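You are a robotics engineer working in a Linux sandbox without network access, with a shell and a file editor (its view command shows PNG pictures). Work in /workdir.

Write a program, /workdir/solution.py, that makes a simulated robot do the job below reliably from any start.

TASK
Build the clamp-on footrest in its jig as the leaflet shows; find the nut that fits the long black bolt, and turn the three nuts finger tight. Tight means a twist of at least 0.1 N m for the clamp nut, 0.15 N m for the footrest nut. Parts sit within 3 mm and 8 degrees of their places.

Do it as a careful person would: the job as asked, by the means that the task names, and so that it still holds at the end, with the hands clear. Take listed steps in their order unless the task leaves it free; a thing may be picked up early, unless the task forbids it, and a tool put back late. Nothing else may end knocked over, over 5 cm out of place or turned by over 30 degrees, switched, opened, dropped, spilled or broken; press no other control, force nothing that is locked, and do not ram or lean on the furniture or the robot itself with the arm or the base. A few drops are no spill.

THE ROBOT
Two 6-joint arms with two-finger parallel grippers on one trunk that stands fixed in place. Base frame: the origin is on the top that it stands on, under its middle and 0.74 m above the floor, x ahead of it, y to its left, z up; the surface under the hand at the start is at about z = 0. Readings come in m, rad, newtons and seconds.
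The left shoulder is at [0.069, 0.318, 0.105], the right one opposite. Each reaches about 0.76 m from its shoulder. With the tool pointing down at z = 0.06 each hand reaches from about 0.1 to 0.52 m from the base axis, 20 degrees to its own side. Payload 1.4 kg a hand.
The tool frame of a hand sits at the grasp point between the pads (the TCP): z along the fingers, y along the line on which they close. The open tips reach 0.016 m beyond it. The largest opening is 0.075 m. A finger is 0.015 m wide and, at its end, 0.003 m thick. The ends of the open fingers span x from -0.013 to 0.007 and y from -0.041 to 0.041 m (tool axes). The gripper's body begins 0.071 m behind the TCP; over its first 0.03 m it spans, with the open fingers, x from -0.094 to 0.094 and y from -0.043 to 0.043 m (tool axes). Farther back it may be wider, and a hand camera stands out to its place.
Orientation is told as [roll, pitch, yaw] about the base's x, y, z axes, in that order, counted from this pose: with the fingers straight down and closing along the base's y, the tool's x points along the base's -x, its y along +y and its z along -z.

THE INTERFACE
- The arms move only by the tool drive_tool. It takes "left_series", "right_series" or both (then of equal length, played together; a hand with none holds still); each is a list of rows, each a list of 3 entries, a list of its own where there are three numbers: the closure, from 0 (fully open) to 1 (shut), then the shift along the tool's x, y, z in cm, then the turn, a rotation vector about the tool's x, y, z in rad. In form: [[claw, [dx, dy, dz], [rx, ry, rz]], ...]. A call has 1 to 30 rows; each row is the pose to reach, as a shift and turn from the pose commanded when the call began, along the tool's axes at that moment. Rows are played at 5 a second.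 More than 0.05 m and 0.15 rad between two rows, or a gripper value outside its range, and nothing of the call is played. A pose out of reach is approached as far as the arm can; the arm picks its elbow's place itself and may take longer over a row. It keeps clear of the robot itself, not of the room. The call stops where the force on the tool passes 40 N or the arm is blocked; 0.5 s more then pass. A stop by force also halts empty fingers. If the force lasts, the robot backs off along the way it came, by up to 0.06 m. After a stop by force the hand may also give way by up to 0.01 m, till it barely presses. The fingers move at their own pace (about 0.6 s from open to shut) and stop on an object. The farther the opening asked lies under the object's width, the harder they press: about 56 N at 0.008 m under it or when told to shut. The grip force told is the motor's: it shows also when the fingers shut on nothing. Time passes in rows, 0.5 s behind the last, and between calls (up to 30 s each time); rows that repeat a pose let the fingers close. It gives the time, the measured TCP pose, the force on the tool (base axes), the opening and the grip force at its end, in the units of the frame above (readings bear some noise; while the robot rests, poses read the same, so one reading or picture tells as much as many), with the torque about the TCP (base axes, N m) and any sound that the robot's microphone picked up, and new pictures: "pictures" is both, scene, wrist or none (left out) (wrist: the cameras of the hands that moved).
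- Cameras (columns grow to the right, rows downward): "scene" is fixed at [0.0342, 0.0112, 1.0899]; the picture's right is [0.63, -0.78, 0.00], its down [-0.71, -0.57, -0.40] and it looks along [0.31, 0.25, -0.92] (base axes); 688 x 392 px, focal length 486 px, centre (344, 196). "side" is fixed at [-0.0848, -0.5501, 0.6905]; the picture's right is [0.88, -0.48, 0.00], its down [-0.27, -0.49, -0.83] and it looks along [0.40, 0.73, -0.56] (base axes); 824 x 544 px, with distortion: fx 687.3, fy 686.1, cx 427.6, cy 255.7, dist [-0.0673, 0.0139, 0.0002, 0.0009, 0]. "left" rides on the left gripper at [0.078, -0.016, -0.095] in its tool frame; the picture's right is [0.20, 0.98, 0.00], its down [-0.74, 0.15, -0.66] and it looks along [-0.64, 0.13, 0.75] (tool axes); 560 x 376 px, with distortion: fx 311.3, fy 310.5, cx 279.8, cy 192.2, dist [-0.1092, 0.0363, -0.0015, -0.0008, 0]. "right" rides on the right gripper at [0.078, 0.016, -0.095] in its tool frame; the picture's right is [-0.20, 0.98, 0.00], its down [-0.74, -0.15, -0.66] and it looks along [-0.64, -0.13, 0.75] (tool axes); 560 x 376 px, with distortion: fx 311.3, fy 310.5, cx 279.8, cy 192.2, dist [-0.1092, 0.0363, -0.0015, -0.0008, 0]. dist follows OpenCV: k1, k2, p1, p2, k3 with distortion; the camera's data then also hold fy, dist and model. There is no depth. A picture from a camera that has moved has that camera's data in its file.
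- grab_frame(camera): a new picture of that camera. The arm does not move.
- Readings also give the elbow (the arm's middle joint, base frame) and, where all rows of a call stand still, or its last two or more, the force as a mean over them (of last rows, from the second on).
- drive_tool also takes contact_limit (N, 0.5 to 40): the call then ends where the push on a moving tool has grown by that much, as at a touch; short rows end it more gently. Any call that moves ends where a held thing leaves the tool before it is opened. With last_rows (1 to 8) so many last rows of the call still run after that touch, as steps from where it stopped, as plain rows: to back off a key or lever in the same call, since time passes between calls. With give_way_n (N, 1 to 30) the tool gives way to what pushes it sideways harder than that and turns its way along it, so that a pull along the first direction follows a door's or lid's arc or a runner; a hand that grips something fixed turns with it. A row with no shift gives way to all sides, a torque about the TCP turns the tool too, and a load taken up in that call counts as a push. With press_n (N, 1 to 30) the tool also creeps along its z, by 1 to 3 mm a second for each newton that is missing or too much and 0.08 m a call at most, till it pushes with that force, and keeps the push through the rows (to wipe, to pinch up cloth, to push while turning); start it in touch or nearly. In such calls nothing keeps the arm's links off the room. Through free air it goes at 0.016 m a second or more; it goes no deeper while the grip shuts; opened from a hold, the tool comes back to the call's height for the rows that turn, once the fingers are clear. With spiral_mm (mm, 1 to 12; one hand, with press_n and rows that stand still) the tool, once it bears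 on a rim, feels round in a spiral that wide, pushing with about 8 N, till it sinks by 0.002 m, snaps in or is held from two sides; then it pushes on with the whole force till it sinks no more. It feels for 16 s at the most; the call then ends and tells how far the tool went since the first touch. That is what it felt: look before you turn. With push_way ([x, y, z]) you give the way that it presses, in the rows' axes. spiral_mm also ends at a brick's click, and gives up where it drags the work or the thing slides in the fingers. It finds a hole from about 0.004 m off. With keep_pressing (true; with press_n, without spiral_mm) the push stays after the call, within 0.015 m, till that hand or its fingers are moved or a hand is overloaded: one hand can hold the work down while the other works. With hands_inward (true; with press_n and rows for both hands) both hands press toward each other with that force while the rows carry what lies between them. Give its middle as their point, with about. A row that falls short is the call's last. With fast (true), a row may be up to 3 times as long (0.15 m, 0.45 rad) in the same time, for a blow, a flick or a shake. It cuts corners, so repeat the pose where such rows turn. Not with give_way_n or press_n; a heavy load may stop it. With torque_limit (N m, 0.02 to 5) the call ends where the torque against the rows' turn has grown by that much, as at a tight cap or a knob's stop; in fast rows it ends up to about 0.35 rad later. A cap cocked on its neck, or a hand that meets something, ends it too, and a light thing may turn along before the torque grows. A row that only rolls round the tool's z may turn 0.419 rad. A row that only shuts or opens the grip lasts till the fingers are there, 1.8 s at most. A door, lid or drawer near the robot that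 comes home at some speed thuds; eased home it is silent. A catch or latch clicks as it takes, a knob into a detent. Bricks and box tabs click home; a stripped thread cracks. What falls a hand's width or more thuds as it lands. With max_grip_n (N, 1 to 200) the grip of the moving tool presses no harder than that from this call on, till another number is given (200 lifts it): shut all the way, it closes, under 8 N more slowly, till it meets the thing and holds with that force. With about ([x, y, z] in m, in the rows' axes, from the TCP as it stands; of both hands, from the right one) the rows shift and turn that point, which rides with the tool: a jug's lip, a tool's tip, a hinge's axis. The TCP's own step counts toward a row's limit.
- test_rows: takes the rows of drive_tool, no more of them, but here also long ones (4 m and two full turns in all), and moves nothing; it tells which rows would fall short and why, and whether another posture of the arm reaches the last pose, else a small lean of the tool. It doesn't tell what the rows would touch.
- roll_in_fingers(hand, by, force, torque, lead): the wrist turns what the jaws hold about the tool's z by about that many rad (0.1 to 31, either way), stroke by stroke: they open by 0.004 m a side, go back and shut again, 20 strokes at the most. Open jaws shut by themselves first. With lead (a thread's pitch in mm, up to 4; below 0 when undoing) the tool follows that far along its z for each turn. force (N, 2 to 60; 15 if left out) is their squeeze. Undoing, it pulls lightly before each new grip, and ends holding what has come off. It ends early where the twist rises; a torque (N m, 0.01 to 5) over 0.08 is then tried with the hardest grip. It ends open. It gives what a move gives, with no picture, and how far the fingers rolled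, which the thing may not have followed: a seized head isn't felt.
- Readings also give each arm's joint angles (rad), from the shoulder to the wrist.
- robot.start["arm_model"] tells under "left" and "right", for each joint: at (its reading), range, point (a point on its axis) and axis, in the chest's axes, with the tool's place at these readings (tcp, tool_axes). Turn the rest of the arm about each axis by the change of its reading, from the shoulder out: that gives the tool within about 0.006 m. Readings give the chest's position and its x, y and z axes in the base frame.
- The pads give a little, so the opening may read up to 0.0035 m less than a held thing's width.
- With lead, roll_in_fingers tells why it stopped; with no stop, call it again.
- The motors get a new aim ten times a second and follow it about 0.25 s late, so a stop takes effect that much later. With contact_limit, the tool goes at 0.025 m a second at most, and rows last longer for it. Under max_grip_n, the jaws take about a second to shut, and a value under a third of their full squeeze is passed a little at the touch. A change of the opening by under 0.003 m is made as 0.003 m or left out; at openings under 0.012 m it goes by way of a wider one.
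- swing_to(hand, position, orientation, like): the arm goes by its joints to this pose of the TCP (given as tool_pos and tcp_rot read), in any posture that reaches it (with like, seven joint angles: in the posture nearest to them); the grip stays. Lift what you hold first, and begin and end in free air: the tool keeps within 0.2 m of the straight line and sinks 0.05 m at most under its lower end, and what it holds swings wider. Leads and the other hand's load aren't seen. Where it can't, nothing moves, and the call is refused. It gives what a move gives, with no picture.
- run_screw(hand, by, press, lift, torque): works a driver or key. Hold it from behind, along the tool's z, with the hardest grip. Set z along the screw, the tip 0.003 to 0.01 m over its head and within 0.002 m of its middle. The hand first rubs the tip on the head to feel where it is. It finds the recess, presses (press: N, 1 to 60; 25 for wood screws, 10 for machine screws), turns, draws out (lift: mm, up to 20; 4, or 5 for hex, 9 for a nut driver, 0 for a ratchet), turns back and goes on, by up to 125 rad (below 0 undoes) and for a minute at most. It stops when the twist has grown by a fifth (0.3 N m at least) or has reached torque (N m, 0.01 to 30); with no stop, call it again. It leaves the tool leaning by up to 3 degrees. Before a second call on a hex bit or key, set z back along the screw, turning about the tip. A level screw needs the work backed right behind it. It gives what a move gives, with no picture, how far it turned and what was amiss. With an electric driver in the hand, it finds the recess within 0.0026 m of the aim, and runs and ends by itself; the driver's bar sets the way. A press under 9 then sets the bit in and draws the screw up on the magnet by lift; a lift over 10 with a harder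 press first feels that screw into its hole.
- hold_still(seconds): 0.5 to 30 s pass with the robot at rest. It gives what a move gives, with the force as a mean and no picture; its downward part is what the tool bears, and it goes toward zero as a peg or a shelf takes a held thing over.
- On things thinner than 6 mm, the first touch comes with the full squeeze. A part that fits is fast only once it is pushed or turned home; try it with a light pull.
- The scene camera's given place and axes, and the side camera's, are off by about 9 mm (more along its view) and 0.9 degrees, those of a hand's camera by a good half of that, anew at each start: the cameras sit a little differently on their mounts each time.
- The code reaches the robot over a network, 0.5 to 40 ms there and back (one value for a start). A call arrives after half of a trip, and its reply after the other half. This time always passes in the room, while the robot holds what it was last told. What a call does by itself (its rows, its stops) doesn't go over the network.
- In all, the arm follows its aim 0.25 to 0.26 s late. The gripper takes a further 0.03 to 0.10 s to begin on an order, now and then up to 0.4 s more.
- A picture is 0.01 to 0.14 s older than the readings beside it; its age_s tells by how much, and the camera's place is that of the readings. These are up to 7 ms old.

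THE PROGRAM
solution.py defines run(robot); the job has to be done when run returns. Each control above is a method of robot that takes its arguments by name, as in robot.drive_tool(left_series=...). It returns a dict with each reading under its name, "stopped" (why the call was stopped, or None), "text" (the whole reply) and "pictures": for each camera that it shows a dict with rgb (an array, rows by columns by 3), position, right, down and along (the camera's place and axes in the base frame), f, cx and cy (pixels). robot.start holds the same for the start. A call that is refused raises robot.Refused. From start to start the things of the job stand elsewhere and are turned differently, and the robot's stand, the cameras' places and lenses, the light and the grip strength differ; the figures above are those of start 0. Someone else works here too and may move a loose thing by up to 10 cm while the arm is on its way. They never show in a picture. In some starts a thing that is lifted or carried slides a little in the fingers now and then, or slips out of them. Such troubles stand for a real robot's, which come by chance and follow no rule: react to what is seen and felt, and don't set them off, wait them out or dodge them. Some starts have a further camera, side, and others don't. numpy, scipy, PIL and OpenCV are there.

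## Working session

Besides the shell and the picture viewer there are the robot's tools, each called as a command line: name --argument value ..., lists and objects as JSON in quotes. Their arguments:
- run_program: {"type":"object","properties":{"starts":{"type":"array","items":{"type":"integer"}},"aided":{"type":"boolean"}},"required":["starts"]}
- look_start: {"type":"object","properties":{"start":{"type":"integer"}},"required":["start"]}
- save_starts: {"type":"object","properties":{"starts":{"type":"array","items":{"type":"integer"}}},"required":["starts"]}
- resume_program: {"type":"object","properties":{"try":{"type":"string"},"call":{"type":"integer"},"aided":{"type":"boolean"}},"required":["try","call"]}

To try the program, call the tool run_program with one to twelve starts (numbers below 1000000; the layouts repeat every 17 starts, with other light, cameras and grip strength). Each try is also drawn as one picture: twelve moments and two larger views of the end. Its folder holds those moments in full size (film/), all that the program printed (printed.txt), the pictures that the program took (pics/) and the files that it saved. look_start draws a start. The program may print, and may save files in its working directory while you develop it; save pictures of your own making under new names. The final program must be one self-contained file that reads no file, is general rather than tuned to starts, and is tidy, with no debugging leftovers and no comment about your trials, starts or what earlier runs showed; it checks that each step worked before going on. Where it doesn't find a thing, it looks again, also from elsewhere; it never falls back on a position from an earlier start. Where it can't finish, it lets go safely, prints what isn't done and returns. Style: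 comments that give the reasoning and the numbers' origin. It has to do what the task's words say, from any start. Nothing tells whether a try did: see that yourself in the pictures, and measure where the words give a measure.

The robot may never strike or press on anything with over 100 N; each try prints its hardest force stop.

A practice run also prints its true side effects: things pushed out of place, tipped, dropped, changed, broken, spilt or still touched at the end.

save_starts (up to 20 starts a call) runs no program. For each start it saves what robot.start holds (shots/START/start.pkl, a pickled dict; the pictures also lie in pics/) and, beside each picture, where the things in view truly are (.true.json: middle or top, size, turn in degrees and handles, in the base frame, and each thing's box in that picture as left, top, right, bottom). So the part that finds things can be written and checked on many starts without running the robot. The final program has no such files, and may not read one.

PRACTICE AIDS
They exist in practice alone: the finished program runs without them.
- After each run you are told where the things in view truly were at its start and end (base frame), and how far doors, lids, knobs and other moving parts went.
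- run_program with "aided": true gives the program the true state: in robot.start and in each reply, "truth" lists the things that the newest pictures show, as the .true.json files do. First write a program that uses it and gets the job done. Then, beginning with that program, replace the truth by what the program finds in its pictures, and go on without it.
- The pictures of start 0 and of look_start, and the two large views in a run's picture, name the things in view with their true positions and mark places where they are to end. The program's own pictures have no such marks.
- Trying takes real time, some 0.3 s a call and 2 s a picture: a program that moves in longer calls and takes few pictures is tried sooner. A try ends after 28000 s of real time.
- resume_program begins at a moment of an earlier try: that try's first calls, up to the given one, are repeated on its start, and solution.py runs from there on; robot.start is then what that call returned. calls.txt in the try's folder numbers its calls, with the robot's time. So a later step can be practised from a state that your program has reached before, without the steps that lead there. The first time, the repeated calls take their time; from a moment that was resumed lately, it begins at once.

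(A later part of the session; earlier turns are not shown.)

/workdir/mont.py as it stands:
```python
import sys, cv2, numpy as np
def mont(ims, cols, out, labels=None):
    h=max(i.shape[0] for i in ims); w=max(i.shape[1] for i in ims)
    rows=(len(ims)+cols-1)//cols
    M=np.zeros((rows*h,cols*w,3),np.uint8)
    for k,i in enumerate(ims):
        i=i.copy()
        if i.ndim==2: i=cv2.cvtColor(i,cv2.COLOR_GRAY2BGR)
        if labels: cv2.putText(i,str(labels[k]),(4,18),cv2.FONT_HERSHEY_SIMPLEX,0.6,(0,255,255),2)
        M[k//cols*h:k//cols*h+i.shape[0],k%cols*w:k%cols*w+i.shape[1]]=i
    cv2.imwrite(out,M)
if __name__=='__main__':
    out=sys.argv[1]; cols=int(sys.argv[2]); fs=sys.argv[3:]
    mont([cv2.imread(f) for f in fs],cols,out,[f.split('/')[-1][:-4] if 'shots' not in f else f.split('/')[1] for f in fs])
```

```bash
cd /workdir; cat edge.py off.py shapes.py jigfit.py
```

```text
import numpy as np, cv2
from scipy.spatial import ConvexHull
from scipy import ndimage as ndi
from vis import *
MM=1e-3
def ring(r,z,n=24,x=0,y=0,a0=0):
    a=a0+np.arange(n)*2*np.pi/n
    return np.c_[x+r*np.cos(a),y+r*np.sin(a),np.full(n,float(z))]
def box(x0,x1,y0,y1,z0,z1): return np.array([[x,y,z] for x in(x0,x1) for y in(y0,y1) for z in(z0,z1)],float)
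def cyl(r,z0,z1,n=24,r1=None,**k): return np.vstack([ring(r,z0,n,**k),ring(r if r1 is None else r1,z1,n,**k)])
class Shape:
    """solids: point sets (convex hulls); loops: (closed polyline, normal) painted on them. mm"""
    def __init__(s,solids,loops=(),step=2.0):
        s.V=np.vstack(list(solids)+[l[0] for l in loops])*MM; s.planes=[]; s.ball=[]; E=[]; o=0
        for k,pts in enumerate(solids):
            h=ConvexHull(pts*MM); eq=h.equations
            s.planes.append(np.unique(eq.round(6),axis=0)); c=(pts.max(0)+pts.min(0))/2; s.ball.append(np.r_[c,np.linalg.norm(pts-c,axis=1).max()]*MM)
            for f,(tri,nb) in enumerate(zip(h.simplices,h.neighbors)):
                for j in range(3):
                    g=nb[j]
                    if g>f and eq[f,:3]@eq[g,:3]<0.9999:
                        a,b=np.delete(tri,j); E.append((o+a,o+b,k,*eq[f,:3],*eq[g,:3]))
            o+=len(pts)
        for k,(pts,n) in enumerate(loops):
            for j in range(len(pts)): E.append((o+j,o+(j+1)%len(pts),-1-k,*n,*n))
            o+=len(pts)
        E=np.array(E); i,j=E[:,0].astype(int),E[:,1].astype(int)
        cnt=np.maximum(1,np.round(np.linalg.norm(s.V[i]-s.V[j],axis=1)/(step*MM))).astype(int)
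        e=np.repeat(np.arange(len(E)),cnt); s.lam=np.concatenate([(np.arange(c)+.5)/c for c in cnt])
        s.i,s.j,s.own=i[e],j[e],E[e,2].astype(int); s.n1,s.n2=E[e,3:6],E[e,6:9]
        s.sharp=((s.n1*s.n2).sum(1)<0.8)|(s.own<0)
        s.P=s.pts(s.V); s.T=s.V[s.j]-s.V[s.i]; s.T/=np.linalg.norm(s.T,axis=1)[:,None]
        s.ball=np.array(s.ball)
    def pts(s,V): return V[s.i]+(V[s.j]-V[s.i])*s.lam[:,None]
    def hides(s,eye,P,grow=-0.15*MM):
        d=P-eye; L=np.linalg.norm(d,axis=1); u=d/L[:,None]; hid=np.zeros(len(P),bool)
        for pl,b in zip(s.planes,s.ball):
            w=b[:3]-eye; k=np.nonzero((w@w-(u@w)**2<(b[3]+max(grow,0))**2)&~hid)[0]
            if not len(k): continue
            h=pl[:,:3]@eye+pl[:,3]-grow; dn=u[k]@pl[:,:3].T
            t=-h/np.where(np.abs(dn)<1e-9,1e-9,dn)
            t0=np.where(dn<0,t,0).max(1); t1=np.where(dn>=0,t,9).min(1)
            hid[k]=(t0<t1)&(t0<L[k])
        return hid
    def seen(s,eye):
        v=eye-s.P; v/=np.linalg.norm(v,axis=1)[:,None]; a,b=(v*s.n1).sum(1),(v*s.n2).sum(1)
        k=np.nonzero(np.where(s.sharp,np.maximum(a,b)>0.05,a*b<0))[0]
        return k[~s.hides(eye,s.P[k])]
def prep(rgb):
    f=np.sqrt(rgb.astype(np.float32)+8)*16
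    L=f.mean(2)
    return np.dstack([L,(f[...,0]-f[...,2])*0.5,(f[...,1]-L)*1.0])
def profiles(img,uv,n,rng,step=0.5):
    """gradient along n at offsets -rng..rng; (N,M,3)"""
    o=np.arange(-rng-1,rng+1.01,step); t=np.c_[-n[:,1],n[:,0]]; acc=0
    for a in(-1.2,0,1.2):
        p=(uv+a*t)[:,None,:]+o[None,:,None]*n[:,None,:]
        acc=acc+cv2.remap(img,p[...,0].astype(np.float32),p[...,1].astype(np.float32),cv2.INTER_CUBIC,borderMode=cv2.BORDER_REPLICATE)
    k=int(round(1/step))
    return o[k:-k],(acc[:,2*k:]-acc[:,:-2*k])/6
def match(img,uv,n,rng):
    o,g=profiles(img,uv,n,rng); m=np.linalg.norm(g,axis=2)
    pk=np.zeros_like(m,bool); pk[:,1:-1]=(m[:,1:-1]>=m[:,:-2])&(m[:,1:-1]>m[:,2:])
    sc=np.where(pk,m/(m+4)*np.exp(-0.5*(o/(0.8*rng))**2),0); j=sc.argmax(1).clip(1,len(o)-2); r=np.arange(len(m))
    a,b,c=m[r,j-1],m[r,j],m[r,j+1]
    d=o[j]+0.5*(o[1]-o[0])*np.clip((a-c)/np.minimum(a-2*b+c,-1e-6),-1,1)
    return d,np.where(sc.max(1)>0,b*b/(b*b+9),0)
def normals(c,R,t,P,T):
    uv=c.projc((P-t)@R); d=c.projc((P+T*1e-4-t)@R)-uv; d/=np.linalg.norm(d,axis=1)[:,None]+1e-12
    return uv,np.c_[-d[:,1],d[:,0]]
def inside(c,R,t,P,m=3):
    x=(P-t)@R; uv=c.projc(x); h,w=c.rgb.shape[:2]
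    return (x[:,2]>0.02)&(np.abs(x[:,:2]).max(1)<1.3*x[:,2])&(uv[:,0]>m)&(uv[:,0]<w-1-m)&(uv[:,1]>m)&(uv[:,1]<h-1-m)
def draw(rgb,uvs,sc=3,crop=None,gam=0.65):
    im=cv2.resize(rgb[...,::-1],None,fx=sc,fy=sc,interpolation=cv2.INTER_CUBIC); im=np.clip(255*(im/255.)**gam,0,255).astype(np.uint8)
    for uv,col in uvs:
        for p in (np.asarray(uv)+.5)*sc-.5:
            if np.abs(p).max()<1e4: cv2.circle(im,(int(round(p[0]*8)),int(round(p[1]*8))),8,col,-1,cv2.LINE_AA,3)
    if crop: x0,y0,x1,y1=[int(v*sc) for v in crop]; im=im[max(y0,0):y1,max(x0,0):x1]
    return im
# offline helpers
from dev import *
from edge import *
from mont import mont
from scipy.optimize import least_squares
import jigfit
np.set_printoptions(precision=2,suppress=True,linewidth=200)
GJ={'a': 63.67, 'b': 72.15, 'h': 11.11, 'sa': 55.96, 'sb': 64.5, 'sr': 4.29, 'sh': 14.42, 'hy': -44.54, 'pr': 17.9, 'ph': 45.8, 'hr': 17.99, 'hz': 53.3, 'hir': 12.86, 'hfr': 11.42, 'hfz': 45.68, 'uy': 27.46, 'cb1': 60.93, 'cb0': 58.39, 'cw': 19.99, 'cz': 33.34, 'ci': 46.07, 'csi': 14.52, 'csz': 32.54, 'fb1': 29.03, 'fb0': 25.4, 'fw': 8.89, 'fz': 35.33, 'fi': 15.5, 'fsi': 4.34, 'fsz': 32.4}
CT=np.array([78.4,-16.3,-95.1,-599.7,-487.5,1302.])/1000
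def views(run,cam='left'):
    L=load(run); a=Arm(L[0][2],cam); out=[]; tag=None; qs=[]; s=np.zeros(6)
    for name,k,r in L:
        if cam+'_joint angles' in r:
            last=r; q0=np.array(r[cam+'_joint angles'])[IDX]; q,_,_=a.ik(np.array(r[cam+'_tool_pos']),rpy2R(r[cam+'_tcp_rot']),q0); q=(q+q0)/2
            if qs: s=np.clip(s+(q-qs[-1])/0.005,-1,1)
            qs.append(q)
        if name.startswith('note:') and name!='note:cmd': tag=name[5:]
        if name=='grab_frame' and k['camera']==cam:
            c=Cam(r['pictures'][cam]); c.q=q; c.tag=tag; c.s=s; c.width=last[cam+'_width']; c.img=prep(c.rgb); out.append(c)
    return a,out
def campose(a,q,x,s=0):
    p,R=a.fk(q+x[:6]+(x[15:21]*s if len(x)>15 else 0)); return R@rv(x[9:12])@rv(CT[3:]),p+R@(CT[:3]+x[6:9])
def edata(c,R,t,sh,rng,fm):
    k=sh.seen(t); k=k[inside(c,R,t,sh.P[k])]
    uv,n=normals(c,R,t,sh.P[k],sh.T[k]); ok=~fm[uv[:,1].astype(int),uv[:,0].astype(int)]; k,uv,n=k[ok],uv[ok],n[ok]
    if len(k)==0: return k,uv,n,np.zeros(0),np.zeros(0)
    d,w=match(c.img,uv,n,rng); return k,uv,n,d,w
def jpose(c,R,t,P,uv,n):
    return np.array([((c.projc((P-t-e[:3])@(rv(e[3:])@R))-uv)*n).sum(1)/1e-6 for e in np.eye(6)*1e-6]).T
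def track(c,R,t,sh,fm,rngs=(10,8,6,4,3,3,2,2)):
    for rng in rngs:
        k,uv,n,d,w=edata(c,R,t,sh,rng,fm); J=jpose(c,R,t,sh.P[k],uv,n); x=np.zeros(6)
        for it in range(5):
            ww=w/(1+((d-J@x)/(rng/4))**2); Hh=J.T@(J*ww[:,None]); x=np.linalg.solve(Hh+np.diag([1e5]*3+[1e4]*3),J.T@(ww*d))
        R=rv(x[3:])@R; t=t+x[:3]
    return R,t,Hh,np.median(np.abs(d[w>0.5]))
def fitshape(V,build,G,pose,fm,free=None,rngs=(8,8,6,5,4,3,3,2,2,2,2,2),pfree=(1,1,0,0,0,1),step=1.0,cs=(0.0006,0.002)):
    """V: cams with .R,.t ; pose=(R,t) of the object"""
    G=dict(G); keys=list(G) if free is None else free; Ro,to=pose; dc=[np.zeros(6) for c in V]
    def verts(g): S,L=build(g); return np.vstack(list(S)+[l[0] for l in L])*MM
    for it,rng in enumerate(rngs):
        sh=Shape(*build(G),step=step); dP=[(sh.pts(verts({**G,kk:G[kk]+1e-3}))-sh.P) for kk in keys]; D=[]; nk=len(keys); N=nk+6+6*len(V); out=[]
        for i,c in enumerate(V):
            Rc=rv(dc[i][3:])@c.R; tc=c.t+dc[i][:3]; R=Ro.T@Rc; t=Ro.T@(tc-to)
            k,uv,n,d,w=edata(c,R,t,sh,rng,fm(c) if callable(fm) else fm); out.append(uv)
            if len(k)<5: continue
            J=np.zeros((len(k),N)); P=sh.P[k]@Ro.T+to
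            if nk: J[:,:nk]=np.array([((c.projc((sh.P[k]+q[k]-t)@R)-uv)*n).sum(1)/1e-3 for q in dP]).T
            J[:,nk:nk+6]=np.array([((c.projc(((P-to)@rv(e[3:]).T+to+e[:3]-tc)@Rc)-uv)*n).sum(1)/1e-6 for e in np.eye(6)*1e-6]).T
            J[:,nk+6+6*i:nk+12+6*i]=jpose(c,Rc,tc,P,uv,n); D.append((J,d,w))
        J,d,w=[np.concatenate(z) for z in zip(*D)]; x=np.zeros(N)
        pr=np.r_[np.full(nk,1e6 if it<3 else 3.),np.where(pfree,[1e4]*3+[10]*3,1e14),np.tile([1/cs[0]**2]*3+[1/cs[1]**2]*3,len(V))*2]; x0=np.r_[np.zeros(nk+6),-np.concatenate(dc)]
        for _ in range(4):
            ww=w/(1+((d-J@x)/(rng/4))**2); x=np.linalg.solve(J.T@(J*ww[:,None])+np.diag(pr),J.T@(ww*d)+pr*x0)
        for kk,v in zip(keys,x): G[kk]+=v
        Ro=rv(x[nk+3:nk+6])@Ro; to=to+x[nk:nk+3]
        for i in range(len(V)): dc[i]=dc[i]+x[nk+6+6*i:][:6]
    print({k:round(float(v),2) for k,v in G.items()},'t',to*1000,'rpy',np.degrees(Rot.from_matrix(Ro).as_euler('xyz')),'med',np.median(np.abs(d[w>.5])).round(2))
    return G,(Ro,to),out
def crops(V,uvs,size=240,n=3):
    o=[]
    for c,uv in zip(V,uvs):
        if len(uv)<10: continue
        m=(uv.max(0)+uv.min(0))/2; r=(uv.max(0)-uv.min(0)).max()/2+6
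        o.append((-r,cv2.resize(draw(c.rgb,[(uv,(0,0,255))],size/2/r,(m[0]-r,m[1]-r,m[0]+r,m[1]+r)),(size,size))))
    o.sort(key=lambda a:a[0]); return [a[1] for a in o[:n]]
from off import *
UP=(0,0,1)
def nut(g): return [cyl(g['fr'],0,g['fh']),cyl(g['hr'],g['fh'],g['h'],6)],[(ring(g['r'],g['h']),UP)]
def washer(g): return [cyl(g['R'],0,g['h'],32)],[(ring(g['r'],g['h']),UP)]
def saddle(g): return [box(-g['a'],g['a'],-g['b'],g['b'],0,g['h'])],[(ring(g['r'],g['h'],x=s*g['d']),UP) for s in(1,-1)]
def bracket(g):
    an=np.linspace(-np.pi/2,np.pi/2,13); e=np.c_[np.cos(an),np.sin(an)]*g['b']; o=np.vstack([e+[g['x1'],0],-e-[g['x1'],0]])
    return [np.vstack([np.c_[o,np.full(26,z)] for z in(0,g['h'])])],[(ring(g['R'],g['h'],x=g['h2']),UP),(ring(g['r'],g['h'],x=g['h1']),UP),(ring(g['r'],g['h'],x=g['h0']),UP)]
def rubber(g): return [cyl(g['R'],0,g['h'],32)],[(ring(g['r'],g['h']),UP)]
def tube(g): return [cyl(g['R'],-g['l'],g['l'],32)[:,[2,0,1]],cyl(g['R2'],-g['l2'],g['l2'],32)[:,[2,0,1]]],[]
def Z(d): return rv([0,0,np.radians(d)])
from dev import *
from edge import *
from mont import mont
from scipy.optimize import least_squares
np.set_printoptions(precision=2,suppress=True,linewidth=200)
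G=dict(a=60.5,b=69.5,h=10,sa=54,sb=63,sr=3.5,sh=11.5,hy=-43,pr=17,ph=43,hr=17.2,hz=50,hir=12.4,hfr=11,hfz=44,
  uy=25.5,cb1=59,cb0=56,cw=19.2,cz=30.5,ci=45,csi=15,csz=27,fb1=27.7,fb0=24.5,fw=8.5,fz=33,fi=15.3,fsi=5.3,fsz=29)
def jig(g):
    a,b,h,sa,sb,sr,sh,hy,pr,ph,hr,hz,hir,hfr,hfz,uy,cb1,cb0,cw,cz,ci,csi,csz,fb1,fb0,fw,fz,fi,fsi,fsz=g.values()
    S=[box(-a,a,-b,b,0,h),cyl(pr,h,ph,32,y=hy),cyl(hr,ph,hz,6,y=hy)]
    for sx in(-1,1):
        for sy in(-1,1):
            S.append(cyl(sr,h,sh,6,x=sx*sa,y=sy*sb))
            S.append(box(sx*ci,sx*cb0,uy+sy*csi,uy+sy*cw,h,csz))
            S.append(box(sx*fsi,sx*fw,uy+sy*fi,uy+sy*fb0,h,fsz))
        S.append(box(sx*cb0,sx*cb1,uy-cw,uy+cw,h,cz))
        S.append(box(-fw,fw,uy+sx*fb0,uy+sx*fb1,h,fz))
    return S,[(ring(hir,hz,6,y=hy),(0,0,1))]
def verts(g): S,L=jig(g); return np.vstack(S+[l[0] for l in L])*MM
def bluemask(rgb):
    f=rgb.astype(float); return (f[...,2]-f[...,0])/(f[...,2]+f[...,0]+10)
if __name__=='__main__':
    V,_=pickle.load(open('v/jigviews.pkl','rb'))
    fm=ndi.binary_dilation(np.max([v[0].rgb.max(2) for v in V],0)<110,iterations=5)
    sh=Shape(*jig(G)); poses=[]
    imgs=[prep(v[0].rgb) for v in V]
    def data(i,R,t,sh,rng):
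        c=V[i][0]; k=sh.seen(t); k=k[inside(c,R,t,sh.P[k])]
        uv,n=normals(c,R,t,sh.P[k],sh.T[k]); ok=~fm[uv[:,1].astype(int),uv[:,0].astype(int)]; k,uv,n=k[ok],uv[ok],n[ok]
        d,w=match(imgs[i],uv,n,rng); return k,uv,n,d,w
    def jpose(c,R,t,P,uv,n):
        return np.array([((c.projc((P-t-e[:3])@(rv(e[3:])@R))-uv)*n).sum(1)/1e-6 for e in np.eye(6)*1e-6]).T
    from scipy.optimize import minimize
    for i,(c,last) in enumerate(V):
        R=rv(np.radians([0,-6,5.5]))@c.R; t=c.t+[-0.345,-0.145,-0.012]
        m=(bluemask(c.rgb)>0.1); l,n=ndi.label(m); m=ndi.binary_fill_holes(l==np.argmax(np.bincount(l.ravel())[1:])+1).astype(np.float32)
        def cost(x):
            im=np.zeros(m.shape,np.uint8); Rx=rv(np.r_[x[3:]]*0.003)@R
            for sld in jig(G)[0][:3]:
                cv2.fillConvexPoly(im,cv2.convexHull((c.projc((sld*MM-t-x[:3]*MM)@Rx)*8).astype(np.int32)),1,8,3)
            return np.abs(im-m)[~fm].sum()
        x=np.zeros(6)
        for rep in range(3): x=minimize(cost,x,method='Nelder-Mead',options=dict(initial_simplex=np.vstack([x,x+np.eye(6)*10]),maxfev=400)).x
        R=rv(x[3:]*0.003)@R; t=t+x[:3]*MM
        for rng in(8,6,4,3,3,2,2):
            k,uv,n,d,w=data(i,R,t,sh,rng); J=jpose(c,R,t,sh.P[k],uv,n); x=np.zeros(6)
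            for it in range(5):
                ww=w/(1+((d-J@x)/(rng/4))**2); x=np.linalg.solve(J.T@(J*ww[:,None]),J.T@(ww*d))
            R=rv(x[3:])@R; t=t+x[:3]
        poses.append([R,t])
    keys=[k for k in G if k not in('b',)]
    for outer in range(14):
        rng=3 if outer<6 else 2
        sh=Shape(*jig(G)); dP=[(sh.pts(verts({**G,kk:G[kk]+1e-3}))-sh.P) for kk in keys]; D=[]
        for i,(R,t) in enumerate(poses):
            c=V[i][0]; k,uv,n,d,w=data(i,R,t,sh,rng)
            J=np.zeros((len(k),len(keys)+6*len(V))); J[:,:len(keys)]=np.array([((c.projc((sh.P[k]+q[k]-t)@R)-uv)*n).sum(1)/1e-3 for q in dP]).T
            J[:,len(keys)+6*i:len(keys)+6*i+6]=jpose(c,R,t,sh.P[k],uv,n); D.append((J,d,w))
        J,d,w=[np.concatenate(z) for z in zip(*D)]; x=np.zeros(J.shape[1])
        for it in range(4):
            ww=w/(1+((d-J@x)/(rng/5))**2); x=np.linalg.solve(J.T@(J*ww[:,None])+np.eye(len(x))*1e-3,J.T@(ww*d))
        for kk,v in zip(keys,x): G[kk]+=v
        for i,p in enumerate(poses): y=x[len(keys)+6*i:][:6]; p[0]=rv(y[3:])@p[0]; p[1]=p[1]+y[:3]
    print({k:round(float(v),2) for k,v in G.items()}); print([round(float(np.median(np.abs(z[1][z[2]>0.5]))),2) for z in D])
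    pickle.dump((G,poses),open('v/jigposes.pkl','wb'))
    ims=[]
    for i,x0 in[(0,130),(20,140),(28,160),(16,160)]:
        R,t=poses[i]; k,uv,n,d,w=data(i,R,t,sh,2); ims.append(draw(V[i][0].rgb,[(uv,(0,0,255))],2.4,(x0,0,x0+300,210)))
    mont(ims,2,'v/a.png')
```

```bash
cd /workdir; cat solution.py partfit.py kinfit.py fingfit.py mont.py truthtab.py t.py; ls runs/* v | head -60
```

```text
import sys,os,time
sys.path.insert(0,'/workdir')
import numpy as np
from dev import *
def run(robot):
    robot=Log(robot)
    h=H(robot,'left'); g=H(robot,'right')
    h.swing((0.38,0.2,0.2),rpy2R([0,-0.5,-0.3]))
    rng=np.random.default_rng(1)
    camp=np.array([0.078,-0.016,-0.095]); al=np.array([-0.64,0.13,0.75]); dn=np.array([-0.74,0.15,-0.66])
    d=al-0.27*dn; d/=np.linalg.norm(d)
    def views(J,n,dr,zmin,tag):
        poses=[]
        for it in range(3000):
            az=np.arctan2(J[1]-0.3,J[0]-0.06)
            R=rv([0,0,az+rng.uniform(-1.8,1.8)])@rpy2R([rng.uniform(-0.4,0.4),rng.uniform(-0.6,0.3),0])
            p=J-R@d*rng.uniform(*dr)-R@camp
            if p[2]<zmin or p[0]>0.45 or np.hypot(p[0]-0.06,p[1]-0.3)<0.15: continue
            q,e,er=h.arm.ik(p,R,h.q,20)
            if e>1e-3 or er>1e-3: continue
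            poses.append((q[5],p,R))
            if len(poses)==n: break
        poses.sort(key=lambda a:a[0])
        for _,p,R in poses:
            try: h.go(p,R,hold=5)
            except robot.Refused as e: print(e); continue
            robot.note(tag); h.look()
    def up(): 
        az=np.arctan2(h.cp[1]-0.3,h.cp[0]-0.06); h.go(np.r_[0.06+0.33*np.cos(az),0.3+0.33*np.sin(az),0.19],rv([0,0,az])@rpy2R([0,-0.5,0]))
    def over(J):
        up(); az=np.arctan2(J[1]-0.3,J[0]-0.06); h.go(np.r_[0.06+0.33*np.cos(az),0.3+0.33*np.sin(az),0.19],rv([0,0,az])@rpy2R([0,-0.5,0]))
    views(np.array([0.368,0.138,0.02]),20,(0.17,0.3),0.09,'jig')
    for tag,J,dr,z in[('saddle',(0.466,0.082,0.007),(0.13,0.2),0.06),('washer',(0.40,-0.01,0.002),(0.12,0.2),0.035),('nuts',(0.313,-0.02,0.007),(0.12,0.17),0.035),('bracket',(0.231,0.045,0.01),(0.13,0.2),0.04),
                      ('brass',(0.165,-0.003,0.006),(0.11,0.14),0.03),('rubber',(0.177,0.221,0.05),(0.13,0.2),0.125),('ubolt',(0.233,0.285,0.04),(0.13,0.2),0.125),('bolt',(0.251,0.389,0.05),(0.16,0.22),0.125),('tube',(0.416,0.323,0.014),(0.13,0.2),0.05)]:
        over(J); views(np.array(J),5,dr,z,tag)
    over((0.3,0,0))
    # the right camera looks at the left gripper
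    T=np.array([0.29,0.03,0.12])
    Rg=rv([0,0,1.2])@rpy2R([0,-1.15,0]); cr=camp*[1,-1,1]; dr_=d*[1,-1,1]
    g.swing(T+[0,0,0.06]-Rg@dr_*0.36-Rg@cr,Rg)
    for yaw,c in[(-1.8,0),(-0.3,0),(-0.3,1),(0.5,1),(1.1,1),(1.1,0)]:
        h.claw=c; h.go(T,rpy2R([0,0,yaw]),hold=5); robot.note('grip'); g.look(); robot.grab_frame(camera='side')
from off import *
a,V=views('runs/004_start2'); x,fm=pickle.load(open('v/cal2.pkl','rb'))
for c in V: c.R,c.t=campose(a,c.q,x,c.s)
def near(p,dm): return [c for c in V if np.linalg.norm(c.t-p)<dm and inside(c,c.R,c.t,np.array([p]),15)[0] and not fm[tuple(c.proj(p).astype(int)[::-1])]]
UP=(0,0,1)
def nut(g): return [cyl(g['fr'],0,g['fh']),cyl(g['hr'],g['fh'],g['h'],6)],[(ring(g['r'],g['h']),UP)]
def washer(g): return [cyl(g['R'],0,g['h'],32)],[(ring(g['r'],g['h']),UP)]
def saddle(g): return [box(-g['a'],g['a'],-g['b'],g['b'],0,g['h'])],[(ring(g['r'],g['h'],x=s*g['d']),UP) for s in(1,-1)]
def bracket(g):
    an=np.linspace(-np.pi/2,np.pi/2,13); e=np.c_[np.cos(an),np.sin(an)]*g['b']; o=np.vstack([e+[g['x1'],0],-e-[g['x1'],0]])
    return [np.vstack([np.c_[o,np.full(26,z)] for z in(0,g['h'])])],[(ring(g['R'],g['h'],x=g['h2']),UP),(ring(g['r'],g['h'],x=g['h1']),UP),(ring(g['r'],g['h'],x=g['h0']),UP)]
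def rubber(g): return [cyl(g['R'],0,g['h'],32)],[(ring(g['r'],g['h']),UP)]
def tube(g): return [cyl(g['R'],-g['l'],g['l'],32)[:,[2,0,1]],cyl(g['R2'],-g['l2'],g['l2'],32)[:,[2,0,1]]],[]
def Z(d): return rv([0,0,np.radians(d)])
ims=[]
for nm,b,G,R,p,dm,pf in[
 ('brass',nut,dict(fr=9,fh=1.5,hr=7.5,h=11,r=4),Z(143),(0.165,-0.003,0),0.25,None),
 ('brass',nut,dict(fr=9,fh=1.5,hr=7.5,h=11,r=4),Z(7),(0.274,0.21,0),0.25,None),
 ('fit',nut,dict(fr=13,fh=2,hr=10.5,h=14,r=6),Z(32),(0.434,-0.106,0),0.3,None),
 ('over',nut,dict(fr=15,fh=2,hr=12.5,h=15,r=8),Z(-50),(0.313,0.005,0),0.22,None),
 ('under',nut,dict(fr=11.5,fh=2,hr=9.5,h=13,r=5),Z(-70),(0.313,-0.055,0),0.22,None),
 ('washer',washer,dict(R=16,h=3,r=7),Z(0),(0.435,-0.028,0),0.25,(1,1,0,0,0,0)),
 ('saddle',saddle,dict(a=29,b=11,h=14,r=4.7,d=19),Z(-88),(0.466,0.082,0),0.25,None),
 ('bracket',bracket,dict(b=15,x1=45.5,h=6,R=7,r=4.8,h2=45.5,h1=-7.5,h0=-45.5),Z(-79)@rv([0,0.1,0]),(0.231,0.045,0.006),0.25,(1,1,1,1,1,1)),
 ('rubber',rubber,dict(R=17,h=72,r=7),Z(0),(0.177,0.221,0),0.3,(1,1,0,0,0,0)),
 ('tube',tube,dict(R=14,l=52,R2=13.9,l2=55),Z(86),(0.416,0.323,0.014),0.33,None)]:
    p=np.array(p); W=near(p,dm); print(nm,len(W),end=' ')
    sh=Shape(*b(G),step=1.5); g=np.arange(-30,31,1.)*MM; D=np.stack(np.meshgrid(g,g,[0]),-1).reshape(-1,3); sc=0
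    for c in W:
        k=sh.seen(R.T@(c.t-p)); P=sh.P[k]@R.T+p; uv,n=normals(c,c.R,c.t,P,sh.T[k]@R.T)
        gx,gy=[cv2.Sobel(cv2.GaussianBlur(c.img,(0,0),1),cv2.CV_32F,*d)/8 for d in((1,0),(0,1))]; gx[fm]=0; gy[fm]=0
        U=c.proj(P[None]+D[:,None]).round().astype(int); u=U[...,0].clip(0,559); v=U[...,1].clip(0,375)
        m=np.linalg.norm(gx[v,u]*n[:,0,None]+gy[v,u]*n[:,1,None],axis=-1); sc=sc+(m/(m+4)).mean(1)
    p0=p; p=p+D[sc.argmax()]
    G,pose,uvs=fitshape(W,b,G,(R,p),fm,rngs=(4,4,3,3,3,2,2,2,2,2,2,2),pfree=pf or(1,1,0,0,0,1)); ims+=crops(W,uvs,n=2); print('     shift',(pose[1]-p0)*1000)
mont(ims,7,'v/a.png')
from dev import *
from edge import *
from scipy.optimize import least_squares
np.set_printoptions(precision=1,suppress=True,linewidth=200)
V,_=pickle.load(open('v/jigviews.pkl','rb')); G,poses=pickle.load(open('v/jigposes.pkl','rb'))
sc=72/(G['uy']-G['hy']); print({k:round(float(v*sc),2) for k,v in G.items()})
poses=[(R,t*sc) for R,t in poses]
L=load('runs/003_start2'); a=Arm(L[0][2],'left')
Q=[];E=[];TAU=[];hist=[];HI=[]
for name,k,r in L:
    if 'left_joint angles' in r:
        last=r; q,_,_=a.ik(np.array(last['left_tool_pos']),rpy2R(last['left_tcp_rot']),np.array(last['left_joint angles'])[IDX]); q=(q+np.array(last['left_joint angles'])[IDX])/2; hist.append(q)
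    if name=='note:cmd': qc,_,_=a.ik(k['p'],k['R'],q)
    if name=='grab_frame': Q.append(q); E.append(qc-q); TAU.append(a.jac(q)[2].T@np.r_[last['left_force'],last['left_moment']]); HI.append(len(hist)-1)
Q,E,TAU=[np.array(z)[:37] for z in(Q,E,TAU)]; hist=np.array(hist)
ct=np.array([78.4,-16.3,-95.1,-599.7,-487.5,1302.])/1000
def grav(q):
    p,R,P,A=a.fk(q,True); g=np.array([0,0,-9.81])
    com=[(P[1]+P[2])/2,(P[2]+P[3])/2,P[4],P[5],p+R@np.array([-0.03,0,-0.08])]; m=[1.47,0.98,0.47,0.4,0.7]; first=[1,2,3,4,5]
    return np.array([sum(A[j]@np.cross(c-P[j],mm*g) for c,mm,f in zip(com,m,first) if f>=j) for j in range(6)])
TG=np.array([grav(q) for q in Q])
def play(w):
    s=np.zeros(6); S=[s]
    for d in np.diff(hist,axis=0): s=np.clip(s+d/w,-1,1); S.append(s)
    return np.array(S)[HI[:37]]
REG={'play.01':play(0.01),'play.003':play(0.003),'play.02':play(0.02),'play.05':play(0.05),'err':E*50,'tau':TAU,'grav':TG,'sin':np.sin(Q),'cos':np.cos(Q)}
def model(x,i,mode):
    dq=x[:6].copy()
    for j,m in enumerate(mode): dq=dq+x[16+6*j:22+6*j]*REG[m][i]
    p,R=a.fk(Q[i]+dq); tc=p+R@(ct[:3]+x[6:9]); Rc=R@rv(x[9:12])@rv(ct[3:])
    Rj=rv([0,0,x[14]]); return Rj.T@Rc,Rj.T@(tc-[x[12],x[13],0])*(1+x[15])
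def res(x,mode):
    r=[]
    for i,(R,t) in enumerate(poses):
        Rm,tm=model(x,i,mode); r+=list((t-tm)/0.001)+list(Rot.from_matrix(R@Rm.T).as_rotvec()/0.005)
    return np.r_[r,x[:6]/0.1,x[6:9]/0.005,x[9:12]/0.01,x[16:]/0.05,x[15]/0.01]
for mode in([],['play.003'],['play.01'],['play.02'],['play.05'],['err'],['tau'],['play.01','err'],['play.01','grav'],['play.01','sin']):
    x0=np.zeros(16+6*len(mode)); x0[12:14]=[0.36,0.13]
    s=least_squares(res,x0,args=(mode,),x_scale=0.01); x=s.x
    r=s.fun[:6*len(V)].reshape(-1,6); print(mode,'rms',np.round(r.std(0)*10)); print('   off',x[:6]*1000,'cam',x[6:12]*1000,'jig',x[12:16]*1000,'comp',x[16:]*1000)
from shapes import *
ZL=[14,2,-10,-22,-50,-62]
G=dict(z0=14)
for i,(xi,xo,xf,t) in enumerate([(7,7,-4,2.5),(7,7,-14,4.5),(7,7,-24,7),(7,7,-34,11),(7,7,-60,23),(7,7,-72,24)]): G.update({f'xo{i}':xo,f'xf{i}':xf,f't{i}':t})
G['xi']=7; G['g']=3; G['s']=1000.
def fing(g,w):
    S=[]
    for s in(-1,1):
        q=[]
        for i,z in enumerate(ZL):
            z=g['z0'] if i==0 else z; gp=g['g']*max(0,-10-z)/52
            q.append(np.array([[x,s*(w/2*g['s']/1000+y),z] for x,y in[(g['xi'],gp),(g[f'xo{i}'],g[f't{i}']),(g[f'xf{i}'],gp),(g[f'xf{i}'],g[f't{i}']*0.9)]]))
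        S+=[np.vstack(q[i:i+2]) for i in range(5)]
    return S
def outline(sh,c,R,t):
    k=sh.seen(t); v=t-sh.P[k]; k=k[(v*sh.n1[k]).sum(1)*(v*sh.n2[k]).sum(1)<0]; k=k[inside(c,R,t,sh.P[k])]
    uv,n=normals(c,R,t,sh.P[k],sh.T[k]); m=np.zeros((376,560),np.uint8)
    for i in range(0,len(sh.V),8):
        V=sh.V[i:i+8]; V=np.vstack([V]+[(V+np.roll(V,j,0))/2 for j in(1,2,4)]); cv2.fillConvexPoly(m,cv2.convexHull(c.projc((V-t)@R).astype(np.int32)),1)
    f=lambda p:m[p[:,1].astype(int).clip(0,375),p[:,0].astype(int).clip(0,559)]
    a,b=f(uv+5*n),f(uv-5*n); ok=((a==0)|(b==0))&(uv[:,1]<345)
    return k[ok],uv[ok],n[ok]
if __name__=='__main__':
    a,V=views('runs/003_start2'); W=[]
    def nominal(S,h):
        p=np.array(S[h+'_tool_pos']);R=rpy2R(S[h+'_tcp_rot']); c=Cam(S['pictures'][h]); return R.T@c.R,R.T@(c.t-p)
    SS=[pickle.load(open(f'shots/{s}/start.pkl','rb')) for s in range(17)]; NOM={}
    for h in('left','right'):
        N=[nominal(S,h) for S in SS]; NOM[h]=(Rot.from_matrix([n[0] for n in N]).mean().as_matrix(),np.mean([n[1] for n in N],0)); print(h,Rot.from_matrix(NOM[h][0]).as_rotvec()*1000,NOM[h][1]*1000,np.std([n[1] for n in N],0)*1000)
    NOM['left']=(NOM['left'][0],np.array([78,-16.2,-95])*MM); NOM['right']=(NOM['right'][0],np.array([78,16.2,-95])*MM)
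    for c in V[-6:-1]: W.append((0,c,c.width*1000))
    M=[[*NOM['left']]]; MN=[NOM['left']]
    for S in SS:
        for h in('left','right'):
            c=Cam(S['pictures'][h]); c.img=prep(c.rgb); W.append((len(M),c,S[h+'_width']*1000)); M.append([*NOM[h]]); MN.append(NOM[h])
    g=np.arange(-10,10.1,1)*MM; D=np.stack(np.meshgrid(g,g,g),-1).reshape(-1,3); done=set()
    for j,c,w in W:
        if j in done: continue
        done.add(j); sh=Shape(fing(G,w),step=3); R,t=M[j]; k,uv,n=outline(sh,c,R,t)
        gx,gy=[cv2.Sobel(cv2.GaussianBlur(c.img[...,0],(0,0),1.5),cv2.CV_32F,*d)/8 for d in((1,0),(0,1))]
        U=c.projc((sh.P[k][None]-t-D[:,None])@R).round().astype(int); u=U[...,0].clip(0,559); v=U[...,1].clip(0,375)
        m=np.abs(gx[v,u]*n[:,0]+gy[v,u]*n[:,1]); M[j][1]=t+D[(m/(m+8)).mean(1).argmax()]
    keys=list(G); nk=len(keys)
    for it,rng in enumerate((8,8,8,6,6,6,5,5,4,4,3,3,3,3,3,2,2,2)):
        Dd=[];out=[]
        for j,c,w in W:
            sh=Shape(fing(G,w),step=1.5); R,t=M[j]; k,uv,n=outline(sh,c,R,t); d,ww=match(c.img,uv,n,rng); out.append(uv)
            J=np.zeros((len(k),nk+6*len(M)))
            J[:,:nk]=np.array([((c.projc((sh.pts(np.vstack(fing({**G,kk:G[kk]+1e-3},w))*MM)[k]-t)@R)-uv)*n).sum(1)/1e-3 for kk in keys]).T
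            J[:,nk+6*j:nk+6*j+6]=jpose(c,R,t,sh.P[k],uv,n); Dd.append((J,d,ww*(8 if j==0 else 1)))
        J,d,w=[np.concatenate(z) for z in zip(*Dd)]; x=np.zeros(J.shape[1])
        E=np.array([np.r_[m[1]-n[1],Rot.from_matrix(m[0]@n[0].T).as_rotvec()] for m,n in zip(M,MN)])
        pr=np.r_[np.full(nk-1,0.3),1e3,np.tile([1/0.003**2]*3+[1/0.005**2]*3,len(M))*2]; x0=np.r_[np.zeros(nk),-E.ravel()]
        for _ in range(4):
            ww=w/(1+((d-J@x)/(rng/3))**2); x=np.linalg.solve(J.T@(J*ww[:,None])+np.diag(pr),J.T@(ww*d)+pr*x0)
        for kk,v in zip(keys,x): G[kk]+=v
        for j,m in enumerate(M): y=x[nk+6*j:][:6]; m[0]=rv(y[3:])@m[0]; m[1]=m[1]+y[:3]
    print({k:round(float(v),2) for k,v in G.items()}); print([round(float(np.median(np.abs(z[1]))),2) for z in Dd]); print(E[[0,5]]*1000,E.mean(0)*1000,E.std(0)*1000)
    mont([draw(W[i][1].rgb,[(out[i],(0,0,255))],1.5,(0,120,440,376),0.5) for i in(0,2,4)],3,'v/a.png')
import sys, cv2, numpy as np
def mont(ims, cols, out, labels=None):
    h=max(i.shape[0] for i in ims); w=max(i.shape[1] for i in ims)
    rows=(len(ims)+cols-1)//cols
    M=np.zeros((rows*h,cols*w,3),np.uint8)
    for k,i in enumerate(ims):
        i=i.copy()
        if i.ndim==2: i=cv2.cvtColor(i,cv2.COLOR_GRAY2BGR)
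        if labels: cv2.putText(i,str(labels[k]),(4,18),cv2.FONT_HERSHEY_SIMPLEX,0.6,(0,255,255),2)
        M[k//cols*h:k//cols*h+i.shape[0],k%cols*w:k%cols*w+i.shape[1]]=i
    cv2.imwrite(out,M)
if __name__=='__main__':
    out=sys.argv[1]; cols=int(sys.argv[2]); fs=sys.argv[3:]
    mont([cv2.imread(f) for f in fs],cols,out,[f.split('/')[-1][:-4] if 'shots' not in f else f.split('/')[1] for f in fs])
import json,glob,pickle
from collections import defaultdict
T=defaultdict(list)
for s in range(17):
    seen={}
    for c in ['scene','side','left','right']:
        for t in json.load(open(f'shots/{s}/pics/000_{c}.true.json'))['things']:
            seen[(t['name'],tuple(t['centre']))]=t
    for t in seen.values(): T[t['name']].append((s,t))
for n,l in T.items():
    if not any(k in n for k in ['clamp','foot','crash','nut','jig','leaf']): print('other',n,len(l)); continue
    print(n)
    for s,t in l: print('  ',s,t['centre'],t['size'],t['yaw'],t['tilt'],t['foot_top_z'],{k:v for k,v in t.items() if k not in('name','centre','size','yaw','tilt','foot_top_z','box')} or '')
for s in range(17):
    S=pickle.load(open(f'shots/{s}/start.pkl','rb'))
    print(s,S['left_tool_pos'],S['left_tcp_rot'],S['right_tool_pos'],S['chest position'],S['pictures']['scene']['position'],S['pictures']['scene']['f'],S['pictures']['scene']['rgb'].shape,S['pictures']['left']['f'],S['pictures']['left']['rgb'].shape, S['pictures']['side']['position'])
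from shapes import *
a,V=views('runs/003_start2'); W=V[-6:-1]
m=np.array([-0.12,-2.3,1.63,5.34,-1.23,0.33])/1000
R=rv(m[3:])@rv(CT[3:]); t=CT[:3]+m[:3]
for c in W: c.R,c.t=R,t; c.g=c.rgb.mean(2).astype(np.float32)
def bounds(c,v):
    row=c.g[v]; dark=row<75; dark[:5]=0; dark[-5:]=0; l,n=ndi.label(dark); out=[]
    for s in ndi.find_objects(l):
        if s[0].stop-s[0].start<3: continue
        e=[]
        for i,dr in((s[0].start,-1),(s[0].stop-1,1)):
            lo=row[i-dr*2] ; hi=row[i+dr*3]; seg=row[i+dr*np.arange(-2,4)]; th=(lo+hi)/2; j=np.argmax(seg>th); e.append(i+dr*(j-3+(th-seg[j-1])/(seg[j]-seg[j-1]+1e-9)))
        out.append(e)
    return out
def curve(c,f,side):
    P=[]
    for v in range(140,350):
        mid=c.proj(np.c_[np.full(40,0.0),np.full(40,f*(c.width/2+0.003)),np.linspace(0.014,-0.065,40)]); u0=np.interp(v,mid[:,1],mid[:,0])
        b=[e for e in bounds(c,v) if e[0]-6<u0<e[1]+6]
        if b and v>mid[0,1]-6: P.append((max(b,key=lambda e:e[1]-e[0])[side],v))
    return np.array(P)
for f,side,nm in((-1,0,'L outer'),(1,1,'R outer'),(1,0,'R inner'),(-1,1,'L inner')):
    C=[curve(c,f,side) for c in W]; print(nm)
    for uv in C[0][[3,8,15,25,40,55,70,90,110,130,150,165]]:
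        d=W[0].ray(uv)[0]; s=np.linspace(0.03,0.17,561); P=t+s[:,None]*d; err=0; 
        for c,cv in list(zip(W,C))[1:(3 if nm=='L inner' else 5)]:
            u=c.proj(P+[0,f*(c.width-W[0].width)/2,0]); err=err+np.minimum(np.abs(np.interp(u[:,1],cv[:,1],cv[:,0])-u[:,0]),2)
        p=P[err.argmin()]*1000; print('   %.1f %.1f %.1f (%.1f)'%(p[0],f*p[1]-37.5,p[2],err.min()),end=';')
    print()
runs/002_start2:
calls.txt
film
film.png
pics
printed.txt
solution.py

runs/003_start2:
calls.txt
film
film.png
log.pkl
pics
printed.txt
solution.py

runs/004_start2:
calls.txt
film
film.png
log.pkl
pics
printed.txt
solution.py

v:
a.png
b.png
cal2.pkl
jigposes.pkl
jigviews.pkl
```

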